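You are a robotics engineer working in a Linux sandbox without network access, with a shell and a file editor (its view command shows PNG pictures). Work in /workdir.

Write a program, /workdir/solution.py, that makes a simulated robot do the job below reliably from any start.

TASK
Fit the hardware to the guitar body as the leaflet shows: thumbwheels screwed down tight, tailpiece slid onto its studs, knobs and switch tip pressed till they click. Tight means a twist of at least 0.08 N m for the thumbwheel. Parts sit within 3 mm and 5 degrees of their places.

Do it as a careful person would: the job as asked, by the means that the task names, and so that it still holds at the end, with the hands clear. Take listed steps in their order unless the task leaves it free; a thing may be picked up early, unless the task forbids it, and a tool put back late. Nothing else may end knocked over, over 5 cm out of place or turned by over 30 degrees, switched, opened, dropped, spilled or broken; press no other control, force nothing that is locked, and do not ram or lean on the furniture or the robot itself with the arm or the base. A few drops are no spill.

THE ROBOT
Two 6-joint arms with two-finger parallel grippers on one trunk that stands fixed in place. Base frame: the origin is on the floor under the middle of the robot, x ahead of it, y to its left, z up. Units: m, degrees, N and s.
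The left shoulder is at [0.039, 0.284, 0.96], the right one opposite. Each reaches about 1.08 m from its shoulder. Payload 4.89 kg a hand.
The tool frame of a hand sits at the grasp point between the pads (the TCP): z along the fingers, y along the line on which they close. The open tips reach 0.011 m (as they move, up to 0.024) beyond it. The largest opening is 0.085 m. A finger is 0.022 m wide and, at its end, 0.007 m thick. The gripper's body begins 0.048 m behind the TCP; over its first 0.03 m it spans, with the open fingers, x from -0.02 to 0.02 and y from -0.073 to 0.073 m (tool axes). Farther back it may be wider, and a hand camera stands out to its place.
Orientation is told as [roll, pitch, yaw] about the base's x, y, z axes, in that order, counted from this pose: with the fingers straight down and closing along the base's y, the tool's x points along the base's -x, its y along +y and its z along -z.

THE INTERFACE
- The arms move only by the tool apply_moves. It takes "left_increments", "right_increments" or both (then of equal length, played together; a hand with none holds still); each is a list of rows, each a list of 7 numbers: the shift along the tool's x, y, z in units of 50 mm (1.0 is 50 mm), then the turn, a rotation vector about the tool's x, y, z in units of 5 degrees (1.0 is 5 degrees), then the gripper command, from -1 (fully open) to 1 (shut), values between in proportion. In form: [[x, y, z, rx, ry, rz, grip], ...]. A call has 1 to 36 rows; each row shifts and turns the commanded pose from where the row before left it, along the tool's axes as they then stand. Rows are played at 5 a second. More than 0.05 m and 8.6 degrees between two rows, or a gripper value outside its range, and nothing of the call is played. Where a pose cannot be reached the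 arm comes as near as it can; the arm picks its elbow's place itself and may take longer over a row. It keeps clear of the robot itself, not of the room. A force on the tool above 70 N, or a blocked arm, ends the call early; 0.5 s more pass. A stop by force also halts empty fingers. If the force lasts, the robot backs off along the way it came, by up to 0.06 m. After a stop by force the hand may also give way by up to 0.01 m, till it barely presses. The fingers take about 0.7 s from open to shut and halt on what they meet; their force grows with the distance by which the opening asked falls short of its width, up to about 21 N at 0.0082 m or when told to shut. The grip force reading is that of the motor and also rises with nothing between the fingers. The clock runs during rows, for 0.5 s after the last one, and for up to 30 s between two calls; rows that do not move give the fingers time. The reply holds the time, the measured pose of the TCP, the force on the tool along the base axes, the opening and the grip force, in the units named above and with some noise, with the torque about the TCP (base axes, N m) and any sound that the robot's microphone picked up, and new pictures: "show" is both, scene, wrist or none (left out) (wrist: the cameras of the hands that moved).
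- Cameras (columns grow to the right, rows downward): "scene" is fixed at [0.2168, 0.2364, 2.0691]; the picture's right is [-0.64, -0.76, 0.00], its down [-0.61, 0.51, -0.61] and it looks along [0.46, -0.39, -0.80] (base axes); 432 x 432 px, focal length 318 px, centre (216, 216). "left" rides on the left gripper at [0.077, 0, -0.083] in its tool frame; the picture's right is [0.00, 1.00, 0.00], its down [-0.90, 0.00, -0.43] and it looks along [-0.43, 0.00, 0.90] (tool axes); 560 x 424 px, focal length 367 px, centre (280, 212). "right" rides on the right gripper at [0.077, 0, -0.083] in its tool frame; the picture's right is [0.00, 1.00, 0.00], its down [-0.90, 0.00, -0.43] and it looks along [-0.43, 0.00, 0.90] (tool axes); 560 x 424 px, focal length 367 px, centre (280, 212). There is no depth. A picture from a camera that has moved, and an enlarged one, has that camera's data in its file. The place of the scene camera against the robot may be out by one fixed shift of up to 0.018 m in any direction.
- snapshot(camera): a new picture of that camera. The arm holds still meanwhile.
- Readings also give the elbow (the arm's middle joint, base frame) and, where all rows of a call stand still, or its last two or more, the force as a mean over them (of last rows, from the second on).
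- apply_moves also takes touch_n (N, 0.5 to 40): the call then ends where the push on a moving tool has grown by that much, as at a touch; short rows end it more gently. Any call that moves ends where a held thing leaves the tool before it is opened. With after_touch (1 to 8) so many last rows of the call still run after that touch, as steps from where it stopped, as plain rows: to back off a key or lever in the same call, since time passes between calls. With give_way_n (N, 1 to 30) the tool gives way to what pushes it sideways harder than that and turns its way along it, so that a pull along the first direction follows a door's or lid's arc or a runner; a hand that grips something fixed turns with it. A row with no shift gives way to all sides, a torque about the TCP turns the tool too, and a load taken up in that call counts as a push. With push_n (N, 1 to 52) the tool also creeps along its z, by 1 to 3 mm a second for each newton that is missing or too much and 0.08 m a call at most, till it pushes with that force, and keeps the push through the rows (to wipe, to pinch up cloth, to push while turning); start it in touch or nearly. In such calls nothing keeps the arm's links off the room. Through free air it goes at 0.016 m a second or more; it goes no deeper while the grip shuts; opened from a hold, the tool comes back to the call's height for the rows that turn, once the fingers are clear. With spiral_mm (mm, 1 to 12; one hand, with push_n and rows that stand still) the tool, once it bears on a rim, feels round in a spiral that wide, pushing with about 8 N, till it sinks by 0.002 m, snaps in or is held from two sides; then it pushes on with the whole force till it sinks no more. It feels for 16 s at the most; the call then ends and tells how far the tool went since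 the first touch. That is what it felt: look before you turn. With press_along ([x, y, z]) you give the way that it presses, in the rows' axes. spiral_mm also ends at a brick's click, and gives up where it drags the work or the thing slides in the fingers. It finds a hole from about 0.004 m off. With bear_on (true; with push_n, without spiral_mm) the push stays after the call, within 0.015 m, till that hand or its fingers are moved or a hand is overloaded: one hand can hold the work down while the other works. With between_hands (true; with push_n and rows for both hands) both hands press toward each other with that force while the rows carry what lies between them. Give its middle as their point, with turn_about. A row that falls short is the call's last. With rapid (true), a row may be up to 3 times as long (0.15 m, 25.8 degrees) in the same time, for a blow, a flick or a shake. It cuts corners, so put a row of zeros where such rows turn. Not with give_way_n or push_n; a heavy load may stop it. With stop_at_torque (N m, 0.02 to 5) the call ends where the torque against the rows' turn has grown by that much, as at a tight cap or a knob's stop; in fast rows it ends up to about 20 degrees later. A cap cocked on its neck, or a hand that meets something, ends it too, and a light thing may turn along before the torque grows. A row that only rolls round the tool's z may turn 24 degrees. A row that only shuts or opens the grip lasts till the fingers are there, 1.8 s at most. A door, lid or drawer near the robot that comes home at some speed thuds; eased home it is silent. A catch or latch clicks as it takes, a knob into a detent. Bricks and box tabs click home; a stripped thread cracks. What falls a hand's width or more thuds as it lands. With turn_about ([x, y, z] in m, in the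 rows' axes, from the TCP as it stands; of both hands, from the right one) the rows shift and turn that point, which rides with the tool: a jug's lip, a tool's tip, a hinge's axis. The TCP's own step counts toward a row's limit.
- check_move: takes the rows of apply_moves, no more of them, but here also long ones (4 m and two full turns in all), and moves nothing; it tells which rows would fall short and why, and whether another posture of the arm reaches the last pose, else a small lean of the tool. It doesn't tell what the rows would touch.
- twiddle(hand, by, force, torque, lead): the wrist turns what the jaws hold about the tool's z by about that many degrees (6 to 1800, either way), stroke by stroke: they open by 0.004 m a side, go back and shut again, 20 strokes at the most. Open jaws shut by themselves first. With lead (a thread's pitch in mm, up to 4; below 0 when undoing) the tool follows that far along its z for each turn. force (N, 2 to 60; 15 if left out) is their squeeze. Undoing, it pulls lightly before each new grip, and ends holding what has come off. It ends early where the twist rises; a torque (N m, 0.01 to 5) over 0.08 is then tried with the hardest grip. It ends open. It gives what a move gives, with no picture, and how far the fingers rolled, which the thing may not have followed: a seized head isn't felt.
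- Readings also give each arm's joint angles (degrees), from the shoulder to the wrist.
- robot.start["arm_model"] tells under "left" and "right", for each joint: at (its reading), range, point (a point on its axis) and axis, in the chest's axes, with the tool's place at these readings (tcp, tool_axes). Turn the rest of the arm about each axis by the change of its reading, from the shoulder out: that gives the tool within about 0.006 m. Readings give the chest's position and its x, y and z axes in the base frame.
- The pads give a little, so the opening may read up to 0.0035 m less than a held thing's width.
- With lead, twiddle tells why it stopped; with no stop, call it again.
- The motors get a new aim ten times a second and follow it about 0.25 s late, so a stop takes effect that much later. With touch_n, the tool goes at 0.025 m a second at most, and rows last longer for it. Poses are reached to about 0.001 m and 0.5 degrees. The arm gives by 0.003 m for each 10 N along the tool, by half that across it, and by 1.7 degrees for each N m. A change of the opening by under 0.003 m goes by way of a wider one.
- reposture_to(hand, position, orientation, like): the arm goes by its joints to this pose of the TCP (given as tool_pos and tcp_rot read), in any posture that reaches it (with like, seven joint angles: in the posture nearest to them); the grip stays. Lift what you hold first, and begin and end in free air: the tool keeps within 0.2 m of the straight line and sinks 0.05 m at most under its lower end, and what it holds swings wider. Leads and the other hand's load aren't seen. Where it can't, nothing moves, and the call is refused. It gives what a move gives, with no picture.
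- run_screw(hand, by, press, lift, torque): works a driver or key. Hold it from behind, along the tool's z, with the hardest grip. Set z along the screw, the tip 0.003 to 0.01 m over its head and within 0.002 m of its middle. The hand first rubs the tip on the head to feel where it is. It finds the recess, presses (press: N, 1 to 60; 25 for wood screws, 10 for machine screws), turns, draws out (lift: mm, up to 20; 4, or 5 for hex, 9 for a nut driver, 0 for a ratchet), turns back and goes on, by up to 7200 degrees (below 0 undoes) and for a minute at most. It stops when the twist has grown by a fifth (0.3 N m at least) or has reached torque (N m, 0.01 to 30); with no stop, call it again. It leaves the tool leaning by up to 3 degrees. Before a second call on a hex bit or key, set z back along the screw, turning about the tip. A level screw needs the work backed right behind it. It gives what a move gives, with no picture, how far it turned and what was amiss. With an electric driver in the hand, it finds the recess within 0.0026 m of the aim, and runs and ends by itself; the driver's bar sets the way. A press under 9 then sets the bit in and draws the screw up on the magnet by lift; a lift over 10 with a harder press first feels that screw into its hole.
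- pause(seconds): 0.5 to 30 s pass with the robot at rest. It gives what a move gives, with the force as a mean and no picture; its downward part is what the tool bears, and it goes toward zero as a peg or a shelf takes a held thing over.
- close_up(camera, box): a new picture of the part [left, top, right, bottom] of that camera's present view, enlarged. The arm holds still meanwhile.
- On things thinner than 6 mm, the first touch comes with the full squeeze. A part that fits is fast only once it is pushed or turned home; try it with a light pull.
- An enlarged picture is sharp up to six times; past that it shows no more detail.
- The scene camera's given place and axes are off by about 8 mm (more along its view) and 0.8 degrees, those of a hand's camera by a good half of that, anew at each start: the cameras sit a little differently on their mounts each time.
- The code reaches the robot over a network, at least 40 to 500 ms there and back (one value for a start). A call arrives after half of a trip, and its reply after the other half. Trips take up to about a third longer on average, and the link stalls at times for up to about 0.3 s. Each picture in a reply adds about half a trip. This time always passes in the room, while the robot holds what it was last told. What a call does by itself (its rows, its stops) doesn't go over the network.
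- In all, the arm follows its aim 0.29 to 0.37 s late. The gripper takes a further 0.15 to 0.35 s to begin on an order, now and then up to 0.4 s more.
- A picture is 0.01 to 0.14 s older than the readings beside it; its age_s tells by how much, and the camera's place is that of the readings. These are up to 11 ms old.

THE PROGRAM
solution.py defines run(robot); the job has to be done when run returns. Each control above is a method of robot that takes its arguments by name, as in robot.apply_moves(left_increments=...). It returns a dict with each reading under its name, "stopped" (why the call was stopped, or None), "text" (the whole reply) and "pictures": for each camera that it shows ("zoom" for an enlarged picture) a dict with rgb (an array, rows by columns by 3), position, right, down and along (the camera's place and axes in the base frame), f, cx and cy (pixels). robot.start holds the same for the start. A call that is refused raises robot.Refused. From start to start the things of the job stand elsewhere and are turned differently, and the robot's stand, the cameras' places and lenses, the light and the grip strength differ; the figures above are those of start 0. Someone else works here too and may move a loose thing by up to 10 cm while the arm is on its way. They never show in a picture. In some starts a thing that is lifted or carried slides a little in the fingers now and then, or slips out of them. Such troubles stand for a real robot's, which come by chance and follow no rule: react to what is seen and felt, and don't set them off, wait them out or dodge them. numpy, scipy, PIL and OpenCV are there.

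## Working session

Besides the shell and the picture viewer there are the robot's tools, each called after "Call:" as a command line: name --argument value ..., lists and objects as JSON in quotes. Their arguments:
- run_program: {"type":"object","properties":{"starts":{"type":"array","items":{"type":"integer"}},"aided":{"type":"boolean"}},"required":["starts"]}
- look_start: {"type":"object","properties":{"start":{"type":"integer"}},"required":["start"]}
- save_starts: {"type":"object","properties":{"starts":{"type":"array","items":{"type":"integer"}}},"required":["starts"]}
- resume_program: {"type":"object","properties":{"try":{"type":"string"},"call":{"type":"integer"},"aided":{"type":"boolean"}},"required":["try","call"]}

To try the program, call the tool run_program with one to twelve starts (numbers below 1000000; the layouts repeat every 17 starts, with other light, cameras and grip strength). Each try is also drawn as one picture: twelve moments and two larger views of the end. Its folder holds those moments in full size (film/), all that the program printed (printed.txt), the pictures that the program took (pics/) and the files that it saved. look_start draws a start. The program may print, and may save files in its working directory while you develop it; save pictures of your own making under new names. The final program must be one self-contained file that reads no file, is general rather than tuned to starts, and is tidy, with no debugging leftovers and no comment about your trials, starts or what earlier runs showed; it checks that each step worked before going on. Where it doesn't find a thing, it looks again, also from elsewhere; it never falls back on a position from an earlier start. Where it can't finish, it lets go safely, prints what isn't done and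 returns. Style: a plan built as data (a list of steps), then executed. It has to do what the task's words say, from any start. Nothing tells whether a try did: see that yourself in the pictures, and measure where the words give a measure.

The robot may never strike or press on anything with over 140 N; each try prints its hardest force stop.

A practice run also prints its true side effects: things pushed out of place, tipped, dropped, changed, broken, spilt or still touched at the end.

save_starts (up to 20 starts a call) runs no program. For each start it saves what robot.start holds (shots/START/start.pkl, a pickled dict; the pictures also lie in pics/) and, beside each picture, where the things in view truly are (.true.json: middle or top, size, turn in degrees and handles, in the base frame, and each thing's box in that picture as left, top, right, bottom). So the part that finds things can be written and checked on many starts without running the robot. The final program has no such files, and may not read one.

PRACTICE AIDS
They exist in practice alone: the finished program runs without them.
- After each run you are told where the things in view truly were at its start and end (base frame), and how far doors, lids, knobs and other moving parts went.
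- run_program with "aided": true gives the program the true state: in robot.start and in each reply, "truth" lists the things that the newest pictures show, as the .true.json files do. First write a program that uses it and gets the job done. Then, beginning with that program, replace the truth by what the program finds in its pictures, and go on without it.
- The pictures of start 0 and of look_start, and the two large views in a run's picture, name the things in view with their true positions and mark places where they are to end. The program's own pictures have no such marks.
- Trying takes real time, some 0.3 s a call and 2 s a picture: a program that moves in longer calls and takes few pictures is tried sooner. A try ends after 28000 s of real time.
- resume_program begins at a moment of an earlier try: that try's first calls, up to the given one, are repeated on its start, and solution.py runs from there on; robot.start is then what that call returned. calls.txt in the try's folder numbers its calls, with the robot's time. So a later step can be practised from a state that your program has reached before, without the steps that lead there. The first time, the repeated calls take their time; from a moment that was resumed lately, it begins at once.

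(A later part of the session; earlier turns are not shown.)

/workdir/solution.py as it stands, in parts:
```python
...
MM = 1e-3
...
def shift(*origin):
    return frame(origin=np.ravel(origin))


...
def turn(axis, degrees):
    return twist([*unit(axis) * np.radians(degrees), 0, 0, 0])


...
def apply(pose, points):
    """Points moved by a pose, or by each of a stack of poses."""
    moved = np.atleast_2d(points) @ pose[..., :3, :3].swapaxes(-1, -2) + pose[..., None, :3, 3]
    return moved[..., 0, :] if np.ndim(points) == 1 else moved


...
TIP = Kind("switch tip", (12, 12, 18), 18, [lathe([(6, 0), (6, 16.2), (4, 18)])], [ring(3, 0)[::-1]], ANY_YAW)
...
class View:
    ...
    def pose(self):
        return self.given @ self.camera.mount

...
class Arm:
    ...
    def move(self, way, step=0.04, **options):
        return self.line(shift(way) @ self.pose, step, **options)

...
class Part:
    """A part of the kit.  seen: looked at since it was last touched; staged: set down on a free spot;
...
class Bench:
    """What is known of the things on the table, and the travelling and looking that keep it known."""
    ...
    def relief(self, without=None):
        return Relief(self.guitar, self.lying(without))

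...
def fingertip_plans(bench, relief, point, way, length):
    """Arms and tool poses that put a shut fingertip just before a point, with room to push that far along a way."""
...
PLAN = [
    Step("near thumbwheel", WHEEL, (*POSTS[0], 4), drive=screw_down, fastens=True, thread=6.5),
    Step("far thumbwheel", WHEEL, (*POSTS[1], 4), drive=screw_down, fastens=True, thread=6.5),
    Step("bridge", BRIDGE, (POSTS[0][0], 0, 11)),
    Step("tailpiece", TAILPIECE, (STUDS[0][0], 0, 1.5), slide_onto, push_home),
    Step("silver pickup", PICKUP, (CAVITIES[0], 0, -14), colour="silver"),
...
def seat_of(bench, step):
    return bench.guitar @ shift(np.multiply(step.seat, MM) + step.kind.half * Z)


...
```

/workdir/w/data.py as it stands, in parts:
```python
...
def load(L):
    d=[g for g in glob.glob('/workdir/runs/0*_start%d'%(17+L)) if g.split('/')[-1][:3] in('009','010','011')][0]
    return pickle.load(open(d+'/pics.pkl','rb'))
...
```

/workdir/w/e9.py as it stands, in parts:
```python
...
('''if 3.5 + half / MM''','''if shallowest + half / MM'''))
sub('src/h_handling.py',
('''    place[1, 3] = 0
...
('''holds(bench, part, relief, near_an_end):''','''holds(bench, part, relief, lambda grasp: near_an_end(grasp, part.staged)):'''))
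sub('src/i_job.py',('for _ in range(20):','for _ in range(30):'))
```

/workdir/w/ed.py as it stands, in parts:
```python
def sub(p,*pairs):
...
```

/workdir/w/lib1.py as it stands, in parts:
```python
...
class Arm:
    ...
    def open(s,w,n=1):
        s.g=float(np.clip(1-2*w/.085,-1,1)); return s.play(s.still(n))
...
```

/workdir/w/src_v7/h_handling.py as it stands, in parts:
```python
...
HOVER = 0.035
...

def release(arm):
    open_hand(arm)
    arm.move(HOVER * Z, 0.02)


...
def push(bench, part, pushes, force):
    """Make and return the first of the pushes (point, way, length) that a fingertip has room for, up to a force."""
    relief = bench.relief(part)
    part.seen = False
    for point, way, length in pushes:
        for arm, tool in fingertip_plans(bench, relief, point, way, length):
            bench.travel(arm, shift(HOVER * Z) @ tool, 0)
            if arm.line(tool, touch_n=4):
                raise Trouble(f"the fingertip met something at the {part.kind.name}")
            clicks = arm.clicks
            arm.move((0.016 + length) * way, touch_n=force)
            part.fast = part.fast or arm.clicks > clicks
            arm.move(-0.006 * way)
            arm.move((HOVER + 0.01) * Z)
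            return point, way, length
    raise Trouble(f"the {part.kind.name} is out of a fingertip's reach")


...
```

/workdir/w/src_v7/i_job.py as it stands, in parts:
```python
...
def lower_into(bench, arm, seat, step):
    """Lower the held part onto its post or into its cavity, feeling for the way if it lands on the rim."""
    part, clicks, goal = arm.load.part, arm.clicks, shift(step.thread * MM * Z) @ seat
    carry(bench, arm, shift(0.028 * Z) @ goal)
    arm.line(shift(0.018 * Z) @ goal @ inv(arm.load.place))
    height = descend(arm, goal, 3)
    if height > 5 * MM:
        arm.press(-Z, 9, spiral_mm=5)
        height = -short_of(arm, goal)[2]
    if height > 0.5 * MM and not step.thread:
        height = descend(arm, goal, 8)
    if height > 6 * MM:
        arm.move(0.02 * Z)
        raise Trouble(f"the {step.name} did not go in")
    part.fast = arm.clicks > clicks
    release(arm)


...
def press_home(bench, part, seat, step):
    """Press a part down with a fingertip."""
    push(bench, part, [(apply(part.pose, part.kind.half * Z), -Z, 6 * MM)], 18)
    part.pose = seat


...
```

Call:
run_program --starts '[90,91,92,93,94,95,96,97,98,99,100,101]'

```text
start 90: the program ran to its end; ended at 1744 s after 607 calls; force stops 0; side effects: none; picture: runs/026_start90/film.png
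truly, at the start (base frame, m): cream pickup middle [0.654, 0.527, 0.762], turned -36.0 degrees; black pickup middle [0.812, 0.382, 0.767], turned -101.0 degrees; silver pickup middle [0.755, 0.495, 0.767], turned 18.0 degrees; saddle bridge middle [0.85, -0.153, 0.761], turned -92.0 degrees; tailpiece middle [0.597, -0.27, 0.749], turned -173.0 degrees; thumbwheel middle [0.655, -0.155, 0.765], turned -90.0 degrees; thumbwheel middle [0.655, -0.225, 0.765], turned -90.0 degrees; dome knob middle [0.715, -0.298, 0.749], turned 75.0 degrees; dome knob middle [0.677, -0.271, 0.763], turned 100.0 degrees; switch tip middle [0.584, 0.025, 0.749], turned -127.0 degrees; guitar body middle [0.835, 0.115, 0.786], turned -90.0 degrees; blue kit board middle [0.805, 0.11, 0.753], turned -90.0 degrees
truly, at the end (base frame, m): cream pickup middle [0.834, 0.011, 0.795], turned -90.0 degrees; black pickup middle [0.835, 0.058, 0.795], turned -90.0 degrees; silver pickup middle [0.834, 0.106, 0.795], turned 90.0 degrees; saddle bridge middle [0.835, 0.168, 0.814], turned -90.0 degrees; tailpiece middle [0.835, 0.218, 0.804], turned -90.0 degrees; thumbwheel middle [0.797, 0.168, 0.804], turned -30.0 degrees; thumbwheel middle [0.871, 0.168, 0.804], turned -29.0 degrees; dome knob middle [0.737, 0.25, 0.809], turned -178.0 degrees; dome knob middle [0.729, 0.185, 0.809], turned 176.0 degrees; switch tip middle [0.924, -0.01, 0.812], turned -36.0 degrees
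near thumbwheel: bears a twist of 0.15 N m
far thumbwheel: bears a twist of 0.15 N m
black pickup: the pickup slipped out
black pickup: the pickup is not where it was
All the hardware is fitted.

start 91: the program ran to its end; ended at 1312 s after 505 calls; force stops 0; side effects: none; picture: runs/026_start91/film.png
truly, at the start (base frame, m): cream pickup middle [0.633, 0.199, 0.767], turned 28.0 degrees; black pickup middle [0.661, 0.495, 0.753], turned -112.0 degrees; silver pickup middle [0.778, 0.422, 0.767], turned -152.0 degrees; saddle bridge middle [0.84, -0.178, 0.761], turned -89.0 degrees; tailpiece middle [0.759, -0.328, 0.761], turned 178.0 degrees; thumbwheel middle [0.655, -0.205, 0.765], turned -90.0 degrees; thumbwheel middle [0.655, -0.275, 0.765], turned -90.0 degrees; dome knob middle [0.645, -0.161, 0.763], turned 57.0 degrees; dome knob middle [0.655, -0.015, 0.763], turned 88.0 degrees; switch tip middle [0.819, -0.323, 0.763], turned -70.0 degrees; guitar body middle [0.835, 0.065, 0.786], turned -90.0 degrees; blue kit board middle [0.805, 0.06, 0.753], turned -90.0 degrees
truly, at the end (base frame, m): cream pickup middle [0.836, -0.04, 0.795], turned 90.0 degrees; black pickup middle [0.835, 0.008, 0.795], turned -91.0 degrees; silver pickup middle [0.836, 0.056, 0.795], turned -91.0 degrees; saddle bridge middle [0.835, 0.119, 0.814], turned -90.0 degrees; tailpiece middle [0.835, 0.168, 0.804], turned -90.0 degrees; thumbwheel middle [0.798, 0.118, 0.804], turned -45.0 degrees; thumbwheel middle [0.872, 0.118, 0.804], turned -30.0 degrees; switch tip middle [0.925, -0.06, 0.812], turned 4.0 degrees
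near thumbwheel: bears a twist of 0.15 N m
far thumbwheel: bears a twist of 0.18 N m
All the hardware is fitted.

start 92: the program ran to its end; ended at 2109 s after 903 calls; force stops 0; side effects: none; picture: runs/026_start92/film.png
truly, at the start (base frame, m): cream pickup middle [0.598, 0.466, 0.753], turned 167.0 degrees; black pickup middle [0.721, 0.391, 0.767], turned -96.0 degrees; silver pickup middle [0.683, 0.523, 0.753], turned -113.0 degrees; saddle bridge middle [0.898, -0.27, 0.761], turned 122.0 degrees; tailpiece middle [0.787, -0.319, 0.761], turned 10.0 degrees; thumbwheel middle [0.655, -0.205, 0.765], turned -90.0 degrees; thumbwheel middle [0.655, -0.275, 0.765], turned -90.0 degrees; dome knob middle [0.639, 0.096, 0.763], turned -162.0 degrees; dome knob middle [0.641, -0.359, 0.749], turned 18.0 degrees; switch tip middle [0.609, -0.273, 0.746], turned -88.0 degrees; yellow t-shirt middle [0.95, 0.594, 0.775], its own corners (two of the hem, then the upper outer ends) [[0.945, 0.513, 0.742], [0.927, 0.589, 0.741], [1.048, 0.61, 0.741], [0.877, 0.533, 0.743]], the middle of its top edge [1.002, 0.686, 0.742], 17% lying open; guitar body middle [0.835, 0.065, 0.786], turned -90.0 degrees
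truly, at the end (base frame, m): cream pickup middle [0.836, -0.04, 0.795], turned -90.0 degrees; black pickup middle [0.835, 0.007, 0.795], turned -90.0 degrees; silver pickup middle [0.835, 0.056, 0.795], turned -90.0 degrees; saddle bridge middle [0.836, 0.119, 0.814], turned 90.0 degrees; tailpiece middle [0.835, 0.168, 0.804], turned -90.0 degrees; thumbwheel middle [0.798, 0.118, 0.804], turned -43.0 degrees; thumbwheel middle [0.872, 0.118, 0.804], turned -19.0 degrees; dome knob middle [0.73, 0.135, 0.809], turned -157.0 degrees; dome knob middle [0.737, 0.2, 0.809], turned 107.0 degrees; switch tip middle [0.925, -0.06, 0.812], turned -165.0 degrees
near thumbwheel: bears a twist of 0.15 N m
far thumbwheel: bears a twist of 0.18 N m
cream pickup: the pickup slipped out
cream pickup: the pickup is not where it was
first knob: the knob has moved
first knob: the knob is not where it was
second knob: the knob slipped out
second knob: the knob slipped out
second knob: the knob is not where it was
All the hardware is fitted.

start 93: the program ran to its end; ended at 1371 s after 526 calls; force stops 0; side effects: none; picture: runs/026_start93/film.png
truly, at the start (base frame, m): cream pickup middle [0.795, 0.264, 0.767], turned 80.0 degrees; black pickup middle [0.621, 0.19, 0.767], turned 159.0 degrees; silver pickup middle [0.695, 0.458, 0.753], turned -1.0 degrees; saddle bridge middle [0.905, -0.331, 0.761], turned 29.0 degrees; tailpiece middle [0.765, -0.408, 0.757], turned 177.0 degrees; thumbwheel middle [0.655, -0.255, 0.765], turned -90.0 degrees; thumbwheel middle [0.655, -0.325, 0.765], turned -90.0 degrees; dome knob middle [0.599, -0.031, 0.749], turned 66.0 degrees; dome knob middle [0.689, -0.367, 0.763], turned -70.0 degrees; switch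 tip middle [0.647, -0.401, 0.749], turned -99.0 degrees; guitar body middle [0.835, 0.015, 0.786], turned -90.0 degrees; blue kit board middle [0.805, 0.01, 0.753], turned -90.0 degrees
truly, at the end (base frame, m): cream pickup middle [0.836, -0.091, 0.795], turned 90.0 degrees; black pickup middle [0.835, -0.043, 0.795], turned -90.0 degrees; silver pickup middle [0.835, 0.006, 0.795], turned 90.0 degrees; saddle bridge middle [0.835, 0.067, 0.814], turned 90.0 degrees; tailpiece middle [0.836, 0.117, 0.804], turned -90.0 degrees; thumbwheel middle [0.798, 0.068, 0.804], turned -13.0 degrees; thumbwheel middle [0.872, 0.068, 0.804], turned 11.0 degrees; dome knob middle [0.73, 0.085, 0.809], turned 92.0 degrees; dome knob middle [0.737, 0.15, 0.809], turned 4.0 degrees; switch tip middle [0.925, -0.11, 0.812], turned -24.0 degrees
near thumbwheel: bears a twist of 0.15 N m
far thumbwheel: bears a twist of 0.08 N m
far thumbwheel: bears a twist of 0.13 N m
far thumbwheel: bears a twist of 0.12 N m
All the hardware is fitted.

start 94: the program ran to its end; ended at 1543 s after 529 calls; force stops 0; side effects: none; picture: runs/026_start94/film.png
truly, at the start (base frame, m): cream pickup middle [0.775, 0.286, 0.767], turned -176.0 degrees; black pickup middle [0.699, 0.41, 0.753], turned 3.0 degrees; silver pickup middle [0.624, 0.106, 0.767], turned 19.0 degrees; saddle bridge middle [0.894, -0.394, 0.761], turned -9.0 degrees; tailpiece middle [0.617, -0.135, 0.761], turned 59.0 degrees; thumbwheel middle [0.655, -0.305, 0.765], turned -90.0 degrees; thumbwheel middle [0.655, -0.375, 0.765], turned -90.0 degrees; dome knob middle [0.674, -0.456, 0.75], turned -176.0 degrees; dome knob middle [0.874, -0.315, 0.763], turned 67.0 degrees;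 switch tip middle [0.592, -0.295, 0.749], turned -50.0 degrees; guitar body middle [0.835, -0.035, 0.786], turned -90.0 degrees; blue kit board middle [0.805, -0.04, 0.753], turned -90.0 degrees
truly, at the end (base frame, m): cream pickup middle [0.835, -0.14, 0.795], turned -90.0 degrees; black pickup middle [0.836, -0.092, 0.795], turned 90.0 degrees; silver pickup middle [0.835, -0.044, 0.795], turned 90.0 degrees; saddle bridge middle [0.835, 0.019, 0.814], turned 90.0 degrees; tailpiece middle [0.834, 0.068, 0.804], turned -90.0 degrees; thumbwheel middle [0.798, 0.018, 0.804], turned -27.0 degrees; thumbwheel middle [0.872, 0.018, 0.804], turned -1.0 degrees; dome knob middle [0.737, 0.1, 0.809], turned 108.0 degrees; dome knob middle [0.73, 0.035, 0.809], turned 143.0 degrees
near thumbwheel: bears a twist of 0.16 N m
far thumbwheel: bears a twist of 0.18 N m
tailpiece: the tailpiece has moved
All the hardware is fitted.

start 95: the program ran to its end; ended at 3101 s after 1015 calls; force stops 0; side effects: none; picture: runs/026_start95/film.png
truly, at the start (base frame, m): cream pickup middle [0.755, 0.254, 0.767], turned -84.0 degrees; black pickup middle [0.649, 0.116, 0.753], turned -174.0 degrees; silver pickup middle [0.781, 0.327, 0.767], turned -54.0 degrees; saddle bridge middle [0.916, -0.383, 0.766], turned -124.0 degrees; tailpiece middle [0.648, -0.341, 0.747], turned -8.0 degrees; thumbwheel middle [0.705, -0.305, 0.765], turned -90.0 degrees; thumbwheel middle [0.705, -0.375, 0.765], turned -90.0 degrees; dome knob middle [0.97, -0.292, 0.763], turned -91.0 degrees; dome knob middle [0.919, -0.286, 0.763], turned -85.0 degrees; switch tip middle [0.629, -0.219, 0.749], turned 143.0 degrees
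truly, at the end (base frame, m): cream pickup middle [0.885, -0.139, 0.795], turned -90.0 degrees; black pickup middle [0.885, -0.091, 0.795], turned -90.0 degrees; silver pickup middle [0.885, -0.043, 0.795], turned 90.0 degrees; saddle bridge middle [0.885, 0.019, 0.814], turned -90.0 degrees; tailpiece middle [0.885, 0.068, 0.804], turned -90.0 degrees; thumbwheel middle [0.848, 0.019, 0.804], turned -34.0 degrees; thumbwheel middle [0.922, 0.019, 0.804], turned -15.0 degrees; dome knob middle [0.919, -0.286, 0.763], turned -85.0 degrees; switch tip middle [0.975, -0.159, 0.812], turned -139.0 degrees
near thumbwheel: bears a twist of 0.16 N m
far thumbwheel: bears a twist of 0.14 N m
switch tip: the switch tip is out of a fingertip's reach
switch tip: the switch tip is out of a fingertip's reach
switch tip: the switch tip is out of a fingertip's reach
switch tip: the switch tip is out of a fingertip's reach
switch tip: the switch tip is out of a fingertip's reach
switch tip: the switch tip is out of a fingertip's reach
switch tip: the switch tip is out of a fingertip's reach
switch tip: the switch tip is out of a fingertip's reach
switch tip: the switch tip is out of a fingertip's reach
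switch tip: the switch tip is out of a fingertip's reach
switch tip: the switch tip is out of a fingertip's reach
switch tip: the switch tip is out of a fingertip's reach
switch tip: the switch tip is out of a fingertip's reach
switch tip: the switch tip is out of a fingertip's reach
switch tip: the switch tip is out of a fingertip's reach
switch tip: the switch tip is out of a fingertip's reach
switch tip: the switch tip is out of a fingertip's reach
switch tip: the switch tip is out of a fingertip's reach
switch tip: the switch tip is out of a fingertip's reach
switch tip: the switch tip is out of a fingertip's reach
switch tip: the switch tip is out of a fingertip's reach
switch tip: the switch tip is out of a fingertip's reach
switch tip: the switch tip is out of a fingertip's reach
switch tip: the switch tip is out of a fingertip's reach
switch tip: the switch tip is out of a fingertip's reach
switch tip: the switch tip is out of a fingertip's reach
switch tip: the switch tip is out of a fingertip's reach
switch tip: the switch tip is out of a fingertip's reach
the switch tip could not be fitted
Not done: switch tip, first knob, second knob

start 96: the program ran to its end; ended at 1459 s after 554 calls; force stops 0; side effects: none; picture: runs/026_start96/film.png
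truly, at the start (base frame, m): cream pickup middle [0.644, 0.197, 0.753], turned -7.0 degrees; black pickup middle [0.711, 0.404, 0.753], turned -7.0 degrees; silver pickup middle [0.754, 0.244, 0.767], turned 51.0 degrees; saddle bridge middle [0.908, -0.312, 0.764], turned 179.0 degrees; tailpiece middle [0.847, -0.44, 0.76], turned -151.0 degrees; thumbwheel middle [0.705, -0.305, 0.765], turned -90.0 degrees; thumbwheel middle [0.705, -0.375, 0.765], turned -90.0 degrees; dome knob middle [0.651, -0.01, 0.749], turned 64.0 degrees; dome knob middle [0.678, -0.198, 0.763], turned -54.0 degrees; switch tip middle [0.648, -0.398, 0.749], turned 83.0 degrees
truly, at the end (base frame, m): cream pickup middle [0.885, -0.14, 0.795], turned 90.0 degrees; black pickup middle [0.884, -0.092, 0.795], turned 90.0 degrees; silver pickup middle [0.884, -0.043, 0.795], turned 90.0 degrees; saddle bridge middle [0.884, 0.019, 0.814], turned -90.0 degrees; tailpiece middle [0.885, 0.068, 0.804], turned -90.0 degrees; thumbwheel middle [0.848, 0.018, 0.804], turned -30.0 degrees; thumbwheel middle [0.922, 0.018, 0.804], turned -15.0 degrees; dome knob middle [0.78, 0.035, 0.809], turned 81.0 degrees; dome knob middle [0.786, 0.1, 0.809], turned -9.0 degrees
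near thumbwheel: bears a twist of 0.16 N m
far thumbwheel: bears a twist of 0.15 N m
bridge: the bridge has moved
tailpiece: the tailpiece has moved
All the hardware is fitted.

start 97: the program ran to its end; ended at 1769 s after 733 calls; force stops 0; side effects: none; picture: runs/026_start97/film.png
truly, at the start (base frame, m): cream pickup middle [0.769, 0.362, 0.767], turned 75.0 degrees; black pickup middle [0.692, 0.46, 0.766], turned 10.0 degrees; silver pickup middle [0.58, 0.356, 0.755], turned -7.0 degrees; saddle bridge middle [0.792, -0.29, 0.761], turned -95.0 degrees; tailpiece middle [0.708, -0.364, 0.747], turned -108.0 degrees; thumbwheel middle [0.655, -0.205, 0.765], turned -90.0 degrees; thumbwheel middle [0.655, -0.275, 0.765], turned -90.0 degrees; dome knob middle [0.907, -0.192, 0.763], turned 125.0 degrees; dome knob middle [0.598, -0.156, 0.749], turned 143.0 degrees; switch tip middle [0.599, -0.076, 0.749], turned -134.0 degrees; guitar body middle [0.835, 0.065, 0.786], turned -90.0 degrees; blue kit board middle [0.805, 0.06, 0.753], turned -90.0 degrees
truly, at the end (base frame, m): cream pickup middle [0.833, -0.042, 0.795], turned 90.0 degrees; black pickup middle [0.834, 0.006, 0.795], turned 91.0 degrees; silver pickup middle [0.835, 0.054, 0.795], turned -90.0 degrees; saddle bridge middle [0.835, 0.116, 0.814], turned -90.0 degrees; tailpiece middle [0.834, 0.166, 0.804], turned -90.0 degrees; thumbwheel middle [0.797, 0.116, 0.804], turned -44.0 degrees; thumbwheel middle [0.871, 0.116, 0.804], turned -30.0 degrees; dome knob middle [0.737, 0.198, 0.809], turned -142.0 degrees; switch tip middle [0.924, -0.063, 0.812], turned -119.0 degrees
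near thumbwheel: bears a twist of 0.19 N m
far thumbwheel: bears a twist of 0.19 N m
tailpiece: the tailpiece did not slide on
tailpiece: the tailpiece slipped out
tailpiece: the tailpiece is not where it was
tailpiece: the tailpiece did not slide on
black pickup: the pickup has moved
first knob: the knob slipped out
first knob: the knob is not where it was
All the hardware is fitted.

start 98: the program ran to its end; ended at 1734 s after 640 calls; force stops 0; side effects: none; picture: runs/026_start98/film.png
truly, at the start (base frame, m): cream pickup middle [0.628, 0.375, 0.767], turned -57.0 degrees; black pickup middle [0.781, 0.3, 0.767], turned -141.0 degrees; silver pickup middle [0.642, 0.269, 0.767], turned -74.0 degrees; saddle bridge middle [0.809, -0.287, 0.767], turned -166.0 degrees; tailpiece middle [0.766, -0.398, 0.757], turned 66.0 degrees; thumbwheel middle [0.655, -0.255, 0.765], turned -90.0 degrees; thumbwheel middle [0.655, -0.325, 0.765], turned -90.0 degrees; dome knob middle [0.622, -0.412, 0.749], turned -21.0 degrees; dome knob middle [0.876, -0.298, 0.763], turned -153.0 degrees; switch tip middle [0.606, -0.331, 0.749], turned 161.0 degrees; guitar body middle [0.835, 0.015, 0.786], turned -90.0 degrees; blue kit board middle [0.805, 0.01, 0.753], turned -90.0 degrees
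truly, at the end (base frame, m): cream pickup middle [0.835, -0.09, 0.795], turned 89.0 degrees; black pickup middle [0.834, -0.041, 0.795], turned -90.0 degrees; silver pickup middle [0.835, 0.006, 0.795], turned -90.0 degrees; saddle bridge middle [0.835, 0.068, 0.814], turned 90.0 degrees; tailpiece middle [0.835, 0.118, 0.804], turned -90.0 degrees; thumbwheel middle [0.798, 0.068, 0.804], turned -15.0 degrees; thumbwheel middle [0.872, 0.068, 0.804], turned 1.0 degrees; dome knob middle [0.737, 0.15, 0.809], turned 67.0 degrees; dome knob middle [0.73, 0.085, 0.809], turned -80.0 degrees
near thumbwheel: bears a twist of 0.20 N m
far thumbwheel: bears a twist of 0.23 N m
black pickup: the pickup has moved
black pickup: the pickup is not where it was
All the hardware is fitted.

start 99: the program ran to its end; ended at 1790 s after 629 calls; force stops 0; side effects: none; picture: runs/026_start99/film.png
truly, at the start (base frame, m): cream pickup middle [0.779, 0.293, 0.767], turned 69.0 degrees; black pickup middle [0.808, 0.402, 0.767], turned -31.0 degrees; silver pickup middle [0.665, 0.226, 0.766], turned -111.0 degrees; saddle bridge middle [0.892, -0.331, 0.765], turned -108.0 degrees; tailpiece middle [0.733, -0.41, 0.749], turned 105.0 degrees; thumbwheel middle [0.705, -0.255, 0.765], turned -90.0 degrees; thumbwheel middle [0.705, -0.325, 0.765], turned -90.0 degrees; dome knob middle [0.691, 0.017, 0.763], turned -99.0 degrees; dome knob middle [0.648, -0.286, 0.749], turned -166.0 degrees; switch tip middle [0.873, -0.219, 0.763], turned 120.0 degrees
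truly, at the end (base frame, m): cream pickup middle [0.886, -0.09, 0.795], turned 90.0 degrees; black pickup middle [0.885, -0.043, 0.795], turned 90.0 degrees; silver pickup middle [0.885, 0.006, 0.795], turned -90.0 degrees; saddle bridge middle [0.885, 0.068, 0.814], turned -91.0 degrees; tailpiece middle [0.885, 0.117, 0.804], turned -90.0 degrees; thumbwheel middle [0.848, 0.068, 0.804], turned 15.0 degrees; thumbwheel middle [0.922, 0.068, 0.804], turned -5.0 degrees; dome knob middle [0.78, 0.085, 0.809], turned -57.0 degrees; dome knob middle [0.787, 0.15, 0.809], turned -133.0 degrees
near thumbwheel: bears a twist of 0.18 N m
far thumbwheel: the thumbwheel slipped out
far thumbwheel: bears a twist of 0.15 N m
tailpiece: the tailpiece slipped out
tailpiece: the tailpiece is not where it was
silver pickup: the pickup has moved
All the hardware is fitted.

start 100: the program ran to its end; ended at 1517 s after 587 calls; force stops 0; side effects: none; picture: runs/026_start100/film.png
truly, at the start (base frame, m): cream pickup middle [0.832, 0.277, 0.767], turned 58.0 degrees; black pickup middle [0.673, 0.315, 0.764], turned -164.0 degrees; silver pickup middle [0.654, 0.088, 0.762], turned 154.0 degrees; saddle bridge middle [0.939, -0.399, 0.764], turned 93.0 degrees; tailpiece middle [0.803, -0.474, 0.761], turned -76.0 degrees; thumbwheel middle [0.705, -0.355, 0.765], turned -90.0 degrees; thumbwheel middle [0.705, -0.425, 0.765], turned -90.0 degrees; dome knob middle [0.691, -0.122, 0.763], turned -112.0 degrees; dome knob middle [0.819, -0.412, 0.763], turned -74.0 degrees; switch tip middle [0.656, -0.506, 0.749], turned -19.0 degrees
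truly, at the end (base frame, m): cream pickup middle [0.885, -0.19, 0.795], turned -90.0 degrees; black pickup middle [0.885, -0.142, 0.795], turned -90.0 degrees; silver pickup middle [0.885, -0.094, 0.795], turned -90.0 degrees; saddle bridge middle [0.885, -0.032, 0.814], turned -90.0 degrees; tailpiece middle [0.886, 0.018, 0.804], turned -90.0 degrees; thumbwheel middle [0.848, -0.032, 0.804], turned -31.0 degrees; dome knob middle [0.78, -0.015, 0.809], turned -51.0 degrees; dome knob middle [0.787, 0.05, 0.809], turned -8.0 degrees
near thumbwheel: bears a twist of 0.20 N m
far thumbwheel: bears a twist of 0.16 N m
second knob: the knob has moved
second knob: the knob is not where it was
All the hardware is fitted.

start 101: the program ran to its end; ended at 2916 s after 972 calls; force stops 0; side effects: none; picture: runs/026_start101/film.png
truly, at the start (base frame, m): cream pickup middle [0.73, 0.363, 0.767], turned -90.0 degrees; black pickup middle [0.8, 0.482, 0.753], turned 80.0 degrees; silver pickup middle [0.637, 0.232, 0.755], turned 5.0 degrees; saddle bridge middle [0.967, -0.274, 0.761], turned 90.0 degrees; tailpiece middle [0.884, -0.344, 0.758], turned -55.0 degrees; thumbwheel middle [0.705, -0.205, 0.765], turned -90.0 degrees; thumbwheel middle [0.705, -0.275, 0.765], turned -90.0 degrees; dome knob middle [0.706, 0.089, 0.763], turned -106.0 degrees; dome knob middle [0.634, -0.073, 0.749], turned -176.0 degrees; switch tip middle [0.92, -0.202, 0.763], turned 140.0 degrees; guitar body middle [0.885, 0.065, 0.786], turned -90.0 degrees
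truly, at the end (base frame, m): cream pickup middle [0.885, -0.039, 0.795], turned -90.0 degrees; black pickup middle [0.884, 0.008, 0.795], turned 91.0 degrees; silver pickup middle [0.885, 0.057, 0.795], turned -90.0 degrees; saddle bridge middle [0.884, 0.118, 0.814], turned -90.0 degrees; tailpiece middle [0.885, 0.168, 0.804], turned -90.0 degrees; thumbwheel middle [0.848, 0.118, 0.804], turned -45.0 degrees; thumbwheel middle [0.922, 0.118, 0.804], turned -17.0 degrees; dome knob middle [0.787, 0.2, 0.809], turned -118.0 degrees; switch tip middle [0.975, -0.06, 0.812], turned 94.0 degrees
near thumbwheel: bears a twist of 0.22 N m
far thumbwheel: bears a twist of 0.16 N m
bridge: the bridge slipped out
bridge: the bridge is not where it was
All the hardware is fitted.
```

```bash
cd /workdir; ls runs/026_start95; wc -l runs/026_start95/calls.txt; head -3 runs/026_start95/calls.txt | cut -c1-400; awk '{print}' runs/026_start95/calls.txt | sed -n 430,560p | cut -c1-170; ls -la --time-style=full-iso runs/026_start*/film.png | awk '{print $7,$9}'
```

```text
calls.txt
film
film.png
pics
printed.txt
solution.py
1015 runs/026_start95/calls.txt
1 2.0 s apply_moves
2 2.3 s snapshot
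3 4.4 s apply_moves
430 1486.9 s apply_moves
431 1491.3 s apply_moves
432 1491.6 s close_up
433 1493.0 s apply_moves
434 1494.5 s apply_moves
435 1496.0 s apply_moves
436 1497.1 s apply_moves
437 1498.4 s apply_moves
438 1506.6 s apply_moves
439 1511.9 s apply_moves
440 1512.2 s close_up
441 1513.8 s apply_moves
442 1514.9 s apply_moves
443 1516.5 s apply_moves
444 1517.7 s apply_moves
445 1519.3 s apply_moves
446 1520.4 s apply_moves
447 1522.4 s apply_moves
448 1523.7 s apply_moves
449 1532.0 s apply_moves
450 1536.3 s apply_moves
451 1536.6 s close_up
452 1543.9 s apply_moves
453 1544.2 s close_up
454 1547.2 s apply_moves
455 1547.5 s close_up
456 1559.1 s apply_moves
457 1561.2 s apply_moves
458 1561.5 s close_up
459 1562.8 s apply_moves
460 1564.5 s apply_moves
461 1566.8 s apply_moves
462 1567.9 s apply_moves
463 1569.3 s apply_moves
464 1575.7 s apply_moves
465 1576.0 s close_up
466 1577.4 s apply_moves
467 1578.5 s apply_moves
468 1580.1 s apply_moves
469 1598.4 s apply_moves
470 1600.7 s apply_moves
471 1602.0 s apply_moves
472 1607.1 s apply_moves
473 1611.8 s apply_moves
474 1612.1 s close_up
475 1619.3 s apply_moves
476 1619.6 s close_up
477 1622.6 s apply_moves
478 1622.9 s close_up
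479 1628.8 s apply_moves
480 1631.1 s apply_moves
481 1633.0 s apply_moves
482 1634.2 s apply_moves
483 1635.5 s apply_moves
484 1639.9 s apply_moves
485 1644.5 s apply_moves
486 1644.8 s snapshot
487 1652.3 s apply_moves
488 1652.6 s snapshot
489 1659.0 s apply_moves
490 1663.2 s apply_moves
491 1663.5 s snapshot
492 1667.6 s apply_moves
493 1667.9 s snapshot
494 1670.5 s apply_moves
495 1670.8 s close_up
496 1676.1 s apply_moves
497 1676.3 s close_up
498 1680.0 s apply_moves
499 1680.2 s close_up
500 1690.7 s apply_moves
501 1692.0 s apply_moves
502 1692.3 s close_up
503 1693.7 s apply_moves
504 1695.2 s apply_moves
505 1697.4 s apply_moves
506 1698.5 s apply_moves
507 1699.9 s apply_moves
508 1704.3 s apply_moves
509 1704.5 s close_up
510 1706.0 s apply_moves
511 1707.2 s apply_moves
512 1709.2 s apply_moves
513 1711.1 s apply_moves
514 1712.4 s apply_moves
515 1714.7 s apply_moves
516 1715.0 s close_up
517 1718.6 s apply_moves
518 1718.9 s close_up
519 1726.7 s apply_moves
520 1727.0 s close_up
521 1734.1 s apply_moves
522 1734.4 s close_up
523 1735.7 s apply_moves
524 1737.3 s apply_moves
525 1739.5 s apply_moves
526 1740.6 s apply_moves
527 1741.9 s apply_moves
528 1746.6 s apply_moves
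529 1746.9 s close_up
530 1748.4 s apply_moves
531 1749.6 s apply_moves
532 1751.5 s apply_moves
533 1753.6 s apply_moves
534 1754.9 s apply_moves
535 1758.2 s apply_moves
536 1758.5 s close_up
537 1762.1 s apply_moves
538 1762.4 s close_up
539 1766.1 s apply_moves
540 1766.3 s close_up
541 1777.2 s apply_moves
542 1777.5 s close_up
543 1778.8 s apply_moves
544 1780.3 s apply_moves
545 1782.0 s apply_moves
546 1783.1 s apply_moves
547 1784.4 s apply_moves
548 1788.0 s apply_moves
549 1788.3 s close_up
550 1789.7 s apply_moves
551 1790.9 s apply_moves
552 1792.6 s apply_moves
553 1793.8 s apply_moves
554 1795.8 s apply_moves
555 1797.2 s apply_moves
556 1799.4 s apply_moves
557 1799.9 s close_up
558 1805.4 s apply_moves
559 1805.7 s close_up
560 1808.9 s apply_moves
00:00:00.000000000 runs/026_start100/film.png
00:00:00.000000000 runs/026_start101/film.png
00:00:00.000000000 runs/026_start90/film.png
00:00:00.000000000 runs/026_start91/film.png
00:00:00.000000000 runs/026_start92/film.png
00:00:00.000000000 runs/026_start93/film.png
00:00:00.000000000 runs/026_start94/film.png
00:00:00.000000000 runs/026_start95/film.png
00:00:00.000000000 runs/026_start96/film.png
00:00:00.000000000 runs/026_start97/film.png
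00:00:00.000000000 runs/026_start98/film.png
00:00:00.000000000 runs/026_start99/film.png
```

View /workdir/runs/026_start95/film.png

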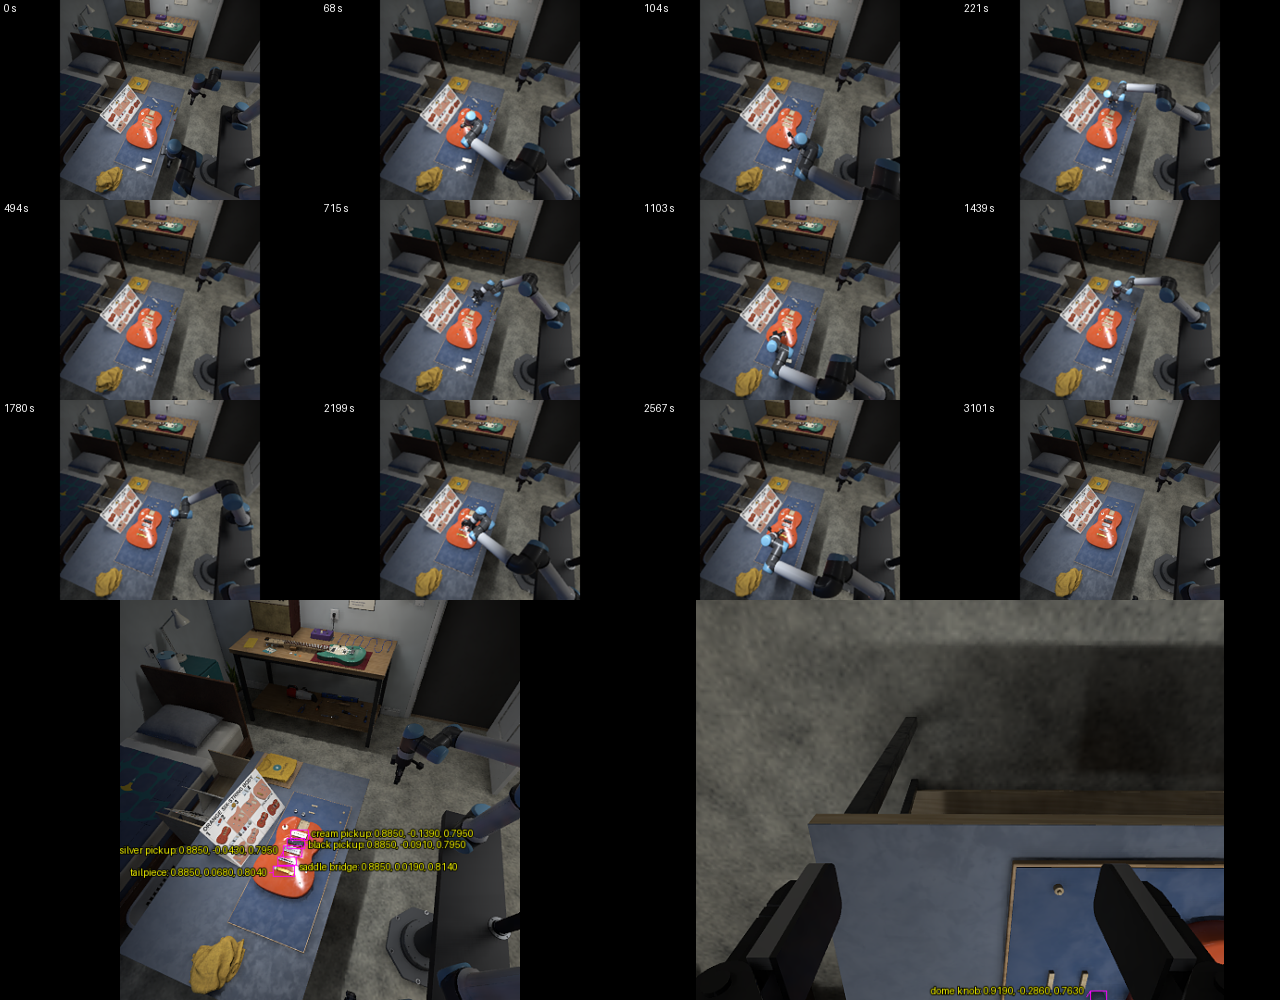

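```bash
cd /workdir && sed -n 556,625p runs/026_start95/calls.txt | tr '\n' ';'; python - <<'E'
import cv2,glob,numpy as np
fs=sorted(glob.glob('/workdir/runs/026_start95/pics/*.png'),key=lambda f:int(f.split('/')[-1].split('_')[0]))
fs=[f for f in fs if 555<int(f.split('/')[-1].split('_')[0])<625][:20]
ims=[]
for f in fs:
    i=cv2.resize(cv2.imread(f),(300,228)); cv2.putText(i,f.split('/')[-1],(3,18),0,0.6,(0,255,0),2); ims.append(i)
ims+= [ims[0]*0]*(20-len(ims))
cv2.imwrite('/workdir/w/f2.png',np.vstack([np.hstack(ims[i:i+5]) for i in range(0,20,5)]))
E
cat > w/tipreach.py <<'E'
import sys; sys.path.insert(0,'/workdir')
import pickle,glob
from solution import *
import solution as S
st=pickle.load(open(sorted(glob.glob('/workdir/shots/10/start.pkl'))[0],'rb'))
class R: start=st
b=Bench(R,[s.kind for s in PLAN])
print([a.base for a in b.arms])
for gx,gy in product((0.835,0.885),(-0.14,-0.091,-0.04,0.01,0.06)):
    b.guitar=shift(gx,gy,0.796)@turn(Z,-90)
    b.parts=[Part(s.kind,seat_of(b,s),None) for s in PLAN[:8]]
    part=b.parts[-1]; out=[]
    for dz in (-1.5,-1,-0.5,0,0.5,1,2,3):
        p=apply(shift(dz*MM*Z)@part.pose,TIP.half*Z)
        pl=list(fingertip_plans(b,b.relief(part),p,-Z,6*MM))
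        out.append(len(pl))
    print(gx,gy,out)
E
python w/tipreach.py
```

```text
556 1799.4 s apply_moves;557 1799.9 s close_up;558 1805.4 s apply_moves;559 1805.7 s close_up;560 1808.9 s apply_moves;561 1809.2 s close_up;562 1814.7 s apply_moves;563 1817.0 s apply_moves;564 1819.0 s apply_moves;565 1820.2 s apply_moves;566 1821.5 s apply_moves;567 1826.0 s apply_moves;568 1830.8 s apply_moves;569 1831.1 s snapshot;570 1838.5 s apply_moves;571 1838.8 s snapshot;572 1845.3 s apply_moves;573 1850.4 s apply_moves;574 1850.7 s snapshot;575 1854.8 s apply_moves;576 1855.1 s snapshot;577 1857.6 s apply_moves;578 1858.0 s close_up;579 1863.6 s apply_moves;580 1863.9 s close_up;581 1866.7 s apply_moves;582 1867.0 s close_up;583 1872.1 s apply_moves;584 1876.7 s apply_moves;585 1876.9 s snapshot;586 1884.3 s apply_moves;587 1884.6 s snapshot;588 1891.0 s apply_moves;589 1895.2 s apply_moves;590 1895.5 s snapshot;591 1899.5 s apply_moves;592 1899.8 s snapshot;593 1903.2 s apply_moves;594 1903.5 s close_up;595 1909.2 s apply_moves;596 1909.4 s close_up;597 1912.4 s apply_moves;598 1912.8 s close_up;599 1917.8 s apply_moves;600 1923.2 s apply_moves;601 1923.5 s snapshot;602 1931.9 s apply_moves;603 1932.1 s snapshot;604 1938.6 s apply_moves;605 1942.7 s apply_moves;606 1943.0 s snapshot;607 1947.1 s apply_moves;608 1947.3 s snapshot;609 1949.8 s apply_moves;610 1950.2 s close_up;611 1955.7 s apply_moves;612 1956.1 s close_up;613 1958.9 s apply_moves;614 1959.2 s close_up;615 1964.4 s apply_moves;616 1969.8 s apply_moves;617 1970.1 s snapshot;618 1978.5 s apply_moves;619 1978.7 s snapshot;620 1985.3 s apply_moves;621 1989.5 s apply_moves;622 1989.8 s snapshot;623 1993.8 s apply_moves;624 1994.2 s snapshot;625 1996.7 s apply_moves;[array([0.0601, 0.42  , 0.9599]), array([ 0.0601,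 -0.42  ,  0.9599])]
0.835 -0.14 [0, 0, 0, 0, 4, 8, 8, 8]
0.835 -0.091 [0, 0, 0, 0, 6, 10, 10, 10]
0.835 -0.04 [0, 0, 0, 0, 6, 12, 12, 12]
0.835 0.01 [0, 0, 0, 0, 6, 13, 13, 13]
0.835 0.06 [0, 0, 0, 0, 4, 12, 12, 12]
0.885 -0.14 [0, 0, 0, 0, 2, 6, 6, 6]
0.885 -0.091 [0, 0, 0, 0, 2, 6, 6, 6]
0.885 -0.04 [0, 0, 0, 0, 3, 7, 7, 7]
0.885 0.01 [0, 0, 0, 0, 4, 9, 9, 9]
0.885 0.06 [0, 0, 0, 0, 4, 8, 8, 8]
```

View /workdir/w/f2.png

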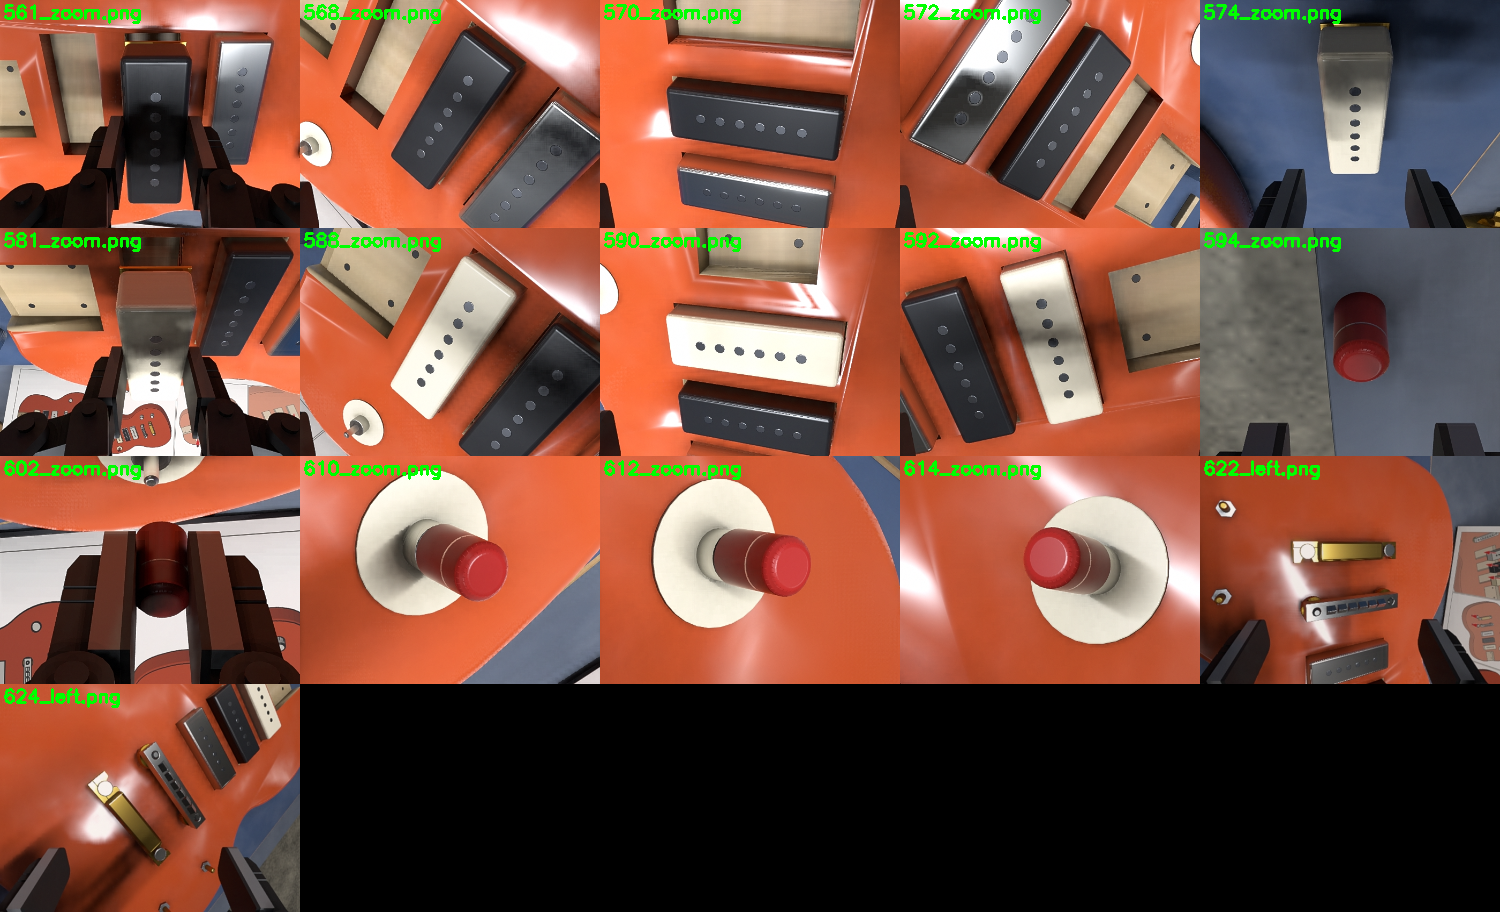

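```bash
cd /workdir && cat runs/0{1[4-9],2[0-2]}_start*/spy.txt 2>/dev/null | grep "heard" | grep "snap\|click" | awk '{print $3}' | sort | uniq -c; cat runs/0{1[4-9],2[0-2]}_start*/spy.txt | grep -o "heard[^/]*" | sed 's/[0-9.]\+/N/g' | sort | uniq -c | sort -rn | head; echo; cat runs/0{1[4-9],2[0-2]}_start*/spy.txt | grep "REVIEW switch tip\|REVIEW knob" | python -c "
import sys,re,collections
d=collections.defaultdict(list)
for l in sys.stdin:
    m=re.search(r'REVIEW (.*?) \[(.*?)\].*fast (\w+)',l); z=float(m[2].split()[2])
    if z>5: d[m[1],m[3]].append(z)
for k,v in d.items(): print(k,sorted(v))
"; cat runs/0{1[4-9],2[0-2]}_start*/spy.txt | grep "snap" | grep heard | grep -o "F\[[^]]*\]" | head -40 | tr '\n' ' '
```

```text
      2 _dplay<line<descend
      3 _dplay<rest<press
     13 line<descend<lower_into
      9 line<move<push
     40 rest<press<lower_into
     64 heard: snap 
      3 heard: snap
      2 heard: thud

('switch tip', 'True') [16.1, 16.1, 16.1, 16.1, 16.1, 16.1, 16.1, 16.1, 16.1, 16.1, 16.1, 16.1, 16.1, 16.1, 16.1, 16.1, 16.1, 16.1, 16.1, 16.1, 16.1, 16.3]
('knob', 'True') [12.2, 12.3, 12.3, 12.3, 12.4, 12.4, 12.4, 12.4, 12.5, 12.5, 12.5, 12.5, 12.5, 12.6, 12.6, 12.6, 12.6, 12.6, 12.7, 12.7, 12.7, 12.7, 12.7, 12.7, 12.7, 12.7, 12.7, 12.8, 12.8, 12.8, 12.8, 12.8, 12.8, 12.8, 12.8, 12.8, 12.8, 12.9, 12.9, 12.9, 13.0, 13.0, 13.0, 13.0, 13.0, 13.1, 13.2]
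('switch tip', 'False') [17.7, 18.9, 19.7, 20.0, 20.5, 20.7]
('knob', 'False') [14.0, 14.0, 14.5]
F[0.1, -0.6, 1.2] F[0.5, -0.3, -0.4] F[0.0, -0.3, -1.8] F[0.6, 0.3, 1.4] F[-0.4, 0.4, 0.8] F[0.0, -0.1, 1.3] F[-0.9, 0.0, 0.6] F[0.6, -0.7, -1.0] F[0.7, 0.1, 0.5] F[-0.7, -0.7, 0.2] F[-0.6, 0.3, 0.2] F[0.3, -1.3, 1.2] F[-0.2, -2.2, 15.6] F[0.8, -0.1, 0.2] F[0.2, 0.1, 1.5] F[-2.4, -1.1, 14.9] F[0.4, 1.1, 0.8] F[-0.4, 0.3, 1.8] F[0.6, 0.5, 0.7] F[-0.2, 0.5, 1.0] F[-0.5, 0.7, -0.4] F[0.7, -0.8, 1.2] F[0.9, 0.3, 1.8] F[-0.5, 0.5, 2.5] F[-0.5, -2.4, -0.4] F[1.0, 0.6, -1.4] F[1.1, -0.4, 0.7] F[1.7, -0.7, -0.7] F[0.1, -0.6, 1.6] F[0.9, 0.1, 0.0] F[0.9, 0.4, 0.7] F[1.2, 0.4, 0.6] F[1.3, 0.0, -0.4] F[-0.9, 0.6, 0.5] F[0.1, -0.4, -0.6] F[0.5, 0.2, 0.4] F[-0.5, 0.8, -1.3] F[-1.3, 0.3, 3.7] F[1.1, 0.7, 0.9] F[0.7, -0.6, 1.0] 
```

```bash
cd /workdir && python - <<'E'
import sys; sys.path.insert(0,'w')
from ed import sub
sub('src/i_job.py',
('''    """Press a part down with a fingertip."""
    push(bench, part, [(apply(part.pose, part.kind.half * Z), -Z, 6 * MM)], 18)
    part.pose = seat
''','''    """Press a part down with a fingertip.  One that is fully down before the press has no click left to give."""
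    height = part.pose[2, 3] - seat[2, 3]
    push(bench, part, [(apply(part.pose, part.kind.half * Z), -Z, height + 3 * MM)], 18)
    if step.fastens and not part.fast and height < 0.6 * MM:
        print(f"{step.name}: is fully down and bears a press, though no click was heard")
        part.fast = True
    part.pose = seat
'''),
('''    part.fast = arm.clicks > clicks
    release(arm)
''','''    release(arm)
    part.fast = arm.clicks > clicks
'''))
sub('src/h_handling.py',
('''            part.fast = part.fast or arm.clicks > clicks
            arm.move(-0.006 * way)
            arm.move((HOVER + 0.01) * Z)
''','''            arm.move(-0.006 * way)
            arm.move((HOVER + 0.01) * Z)
            part.fast = part.fast or arm.clicks > clicks
'''))
E
w/build.sh final; diff w/solution_v7.py solution.py; awk 'length>120{print FILENAME": "FNR}' solution.py
cat > w/tipreach.py <<'E'
import sys; sys.path.insert(0,'/workdir')
import pickle,glob
from solution import *
st=pickle.load(open('/workdir/shots/10/start.pkl','rb'))
class R: start=st
b=Bench(R,[s.kind for s in PLAN])
moves=[]
b.travel=lambda arm,goal,*a,**k: setattr(arm,'pose',goal)
for arm in b.arms:
    def play(poses,openings=None,arm=arm,**o): arm.pose=poses[-1]; moves.append(arm.pose)
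    arm.play=play
for gx,gy in product((0.835,0.885),(-0.14,-0.04,0.06)):
    b.guitar=shift(gx,gy,0.796)@turn(Z,-90); out=[]
    for k in (2,4,5,6,7,8,9):
        s=''
        for dz in (-1.5,0,0.5,1.2,3,5.9):
            b.parts=[Part(x.kind,seat_of(b,x),None) for x in PLAN[:k+1]]
            part=b.parts[-1]; part.pose=shift(dz*MM*Z)@part.pose
            import io,contextlib
            try:
                with contextlib.redirect_stdout(io.StringIO()): press_home(b,part,seat_of(b,PLAN[k]),PLAN[k])
                s+='F' if part.fast else '.'
            except Trouble as e: s+='X'
        out.append(s)
    print(gx,gy,out)
E
python w/tipreach.py
```

```text
1912 solution.py
1582d1581
<             part.fast = part.fast or arm.clicks > clicks
1584a1584
>             part.fast = part.fast or arm.clicks > clicks
1660d1659
<     part.fast = arm.clicks > clicks
1661a1661
>     part.fast = arm.clicks > clicks
1683,1684c1683,1688
<     """Press a part down with a fingertip."""
<     push(bench, part, [(apply(part.pose, part.kind.half * Z), -Z, 6 * MM)], 18)
---
>     """Press a part down with a fingertip.  One that is fully down before the press has no click left to give."""
>     height = part.pose[2, 3] - seat[2, 3]
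>     push(bench, part, [(apply(part.pose, part.kind.half * Z), -Z, height + 3 * MM)], 18)
>     if step.fastens and not part.fast and height < 0.6 * MM:
>         print(f"{step.name}: is fully down and bears a press, though no click was heard")
>         part.fast = True
0.835 -0.14 ['......', '......', '......', '......', 'FFF...', 'FFF...', 'FFF...']
0.835 -0.04 ['......', '......', '......', '......', 'FFF...', 'FFF...', 'FFF...']
0.835 0.06 ['......', '......', '......', '......', 'FFF...', 'FFF...', 'FFF...']
0.885 -0.14 ['......', '......', '......', '......', 'FFF...', 'FFF...', 'FFF...']
0.885 -0.04 ['......', '......', '......', '......', 'FFF...', 'FFF...', 'FFF...']
0.885 0.06 ['......', '......', '......', '......', 'FFF...', 'FFF...', 'FFF...']
```

```bash
cd /workdir && cp solution.py w/solution_v8.py; rm -rf w/src_v8; cp -r src w/src_v8
```

```text
(no output)
```

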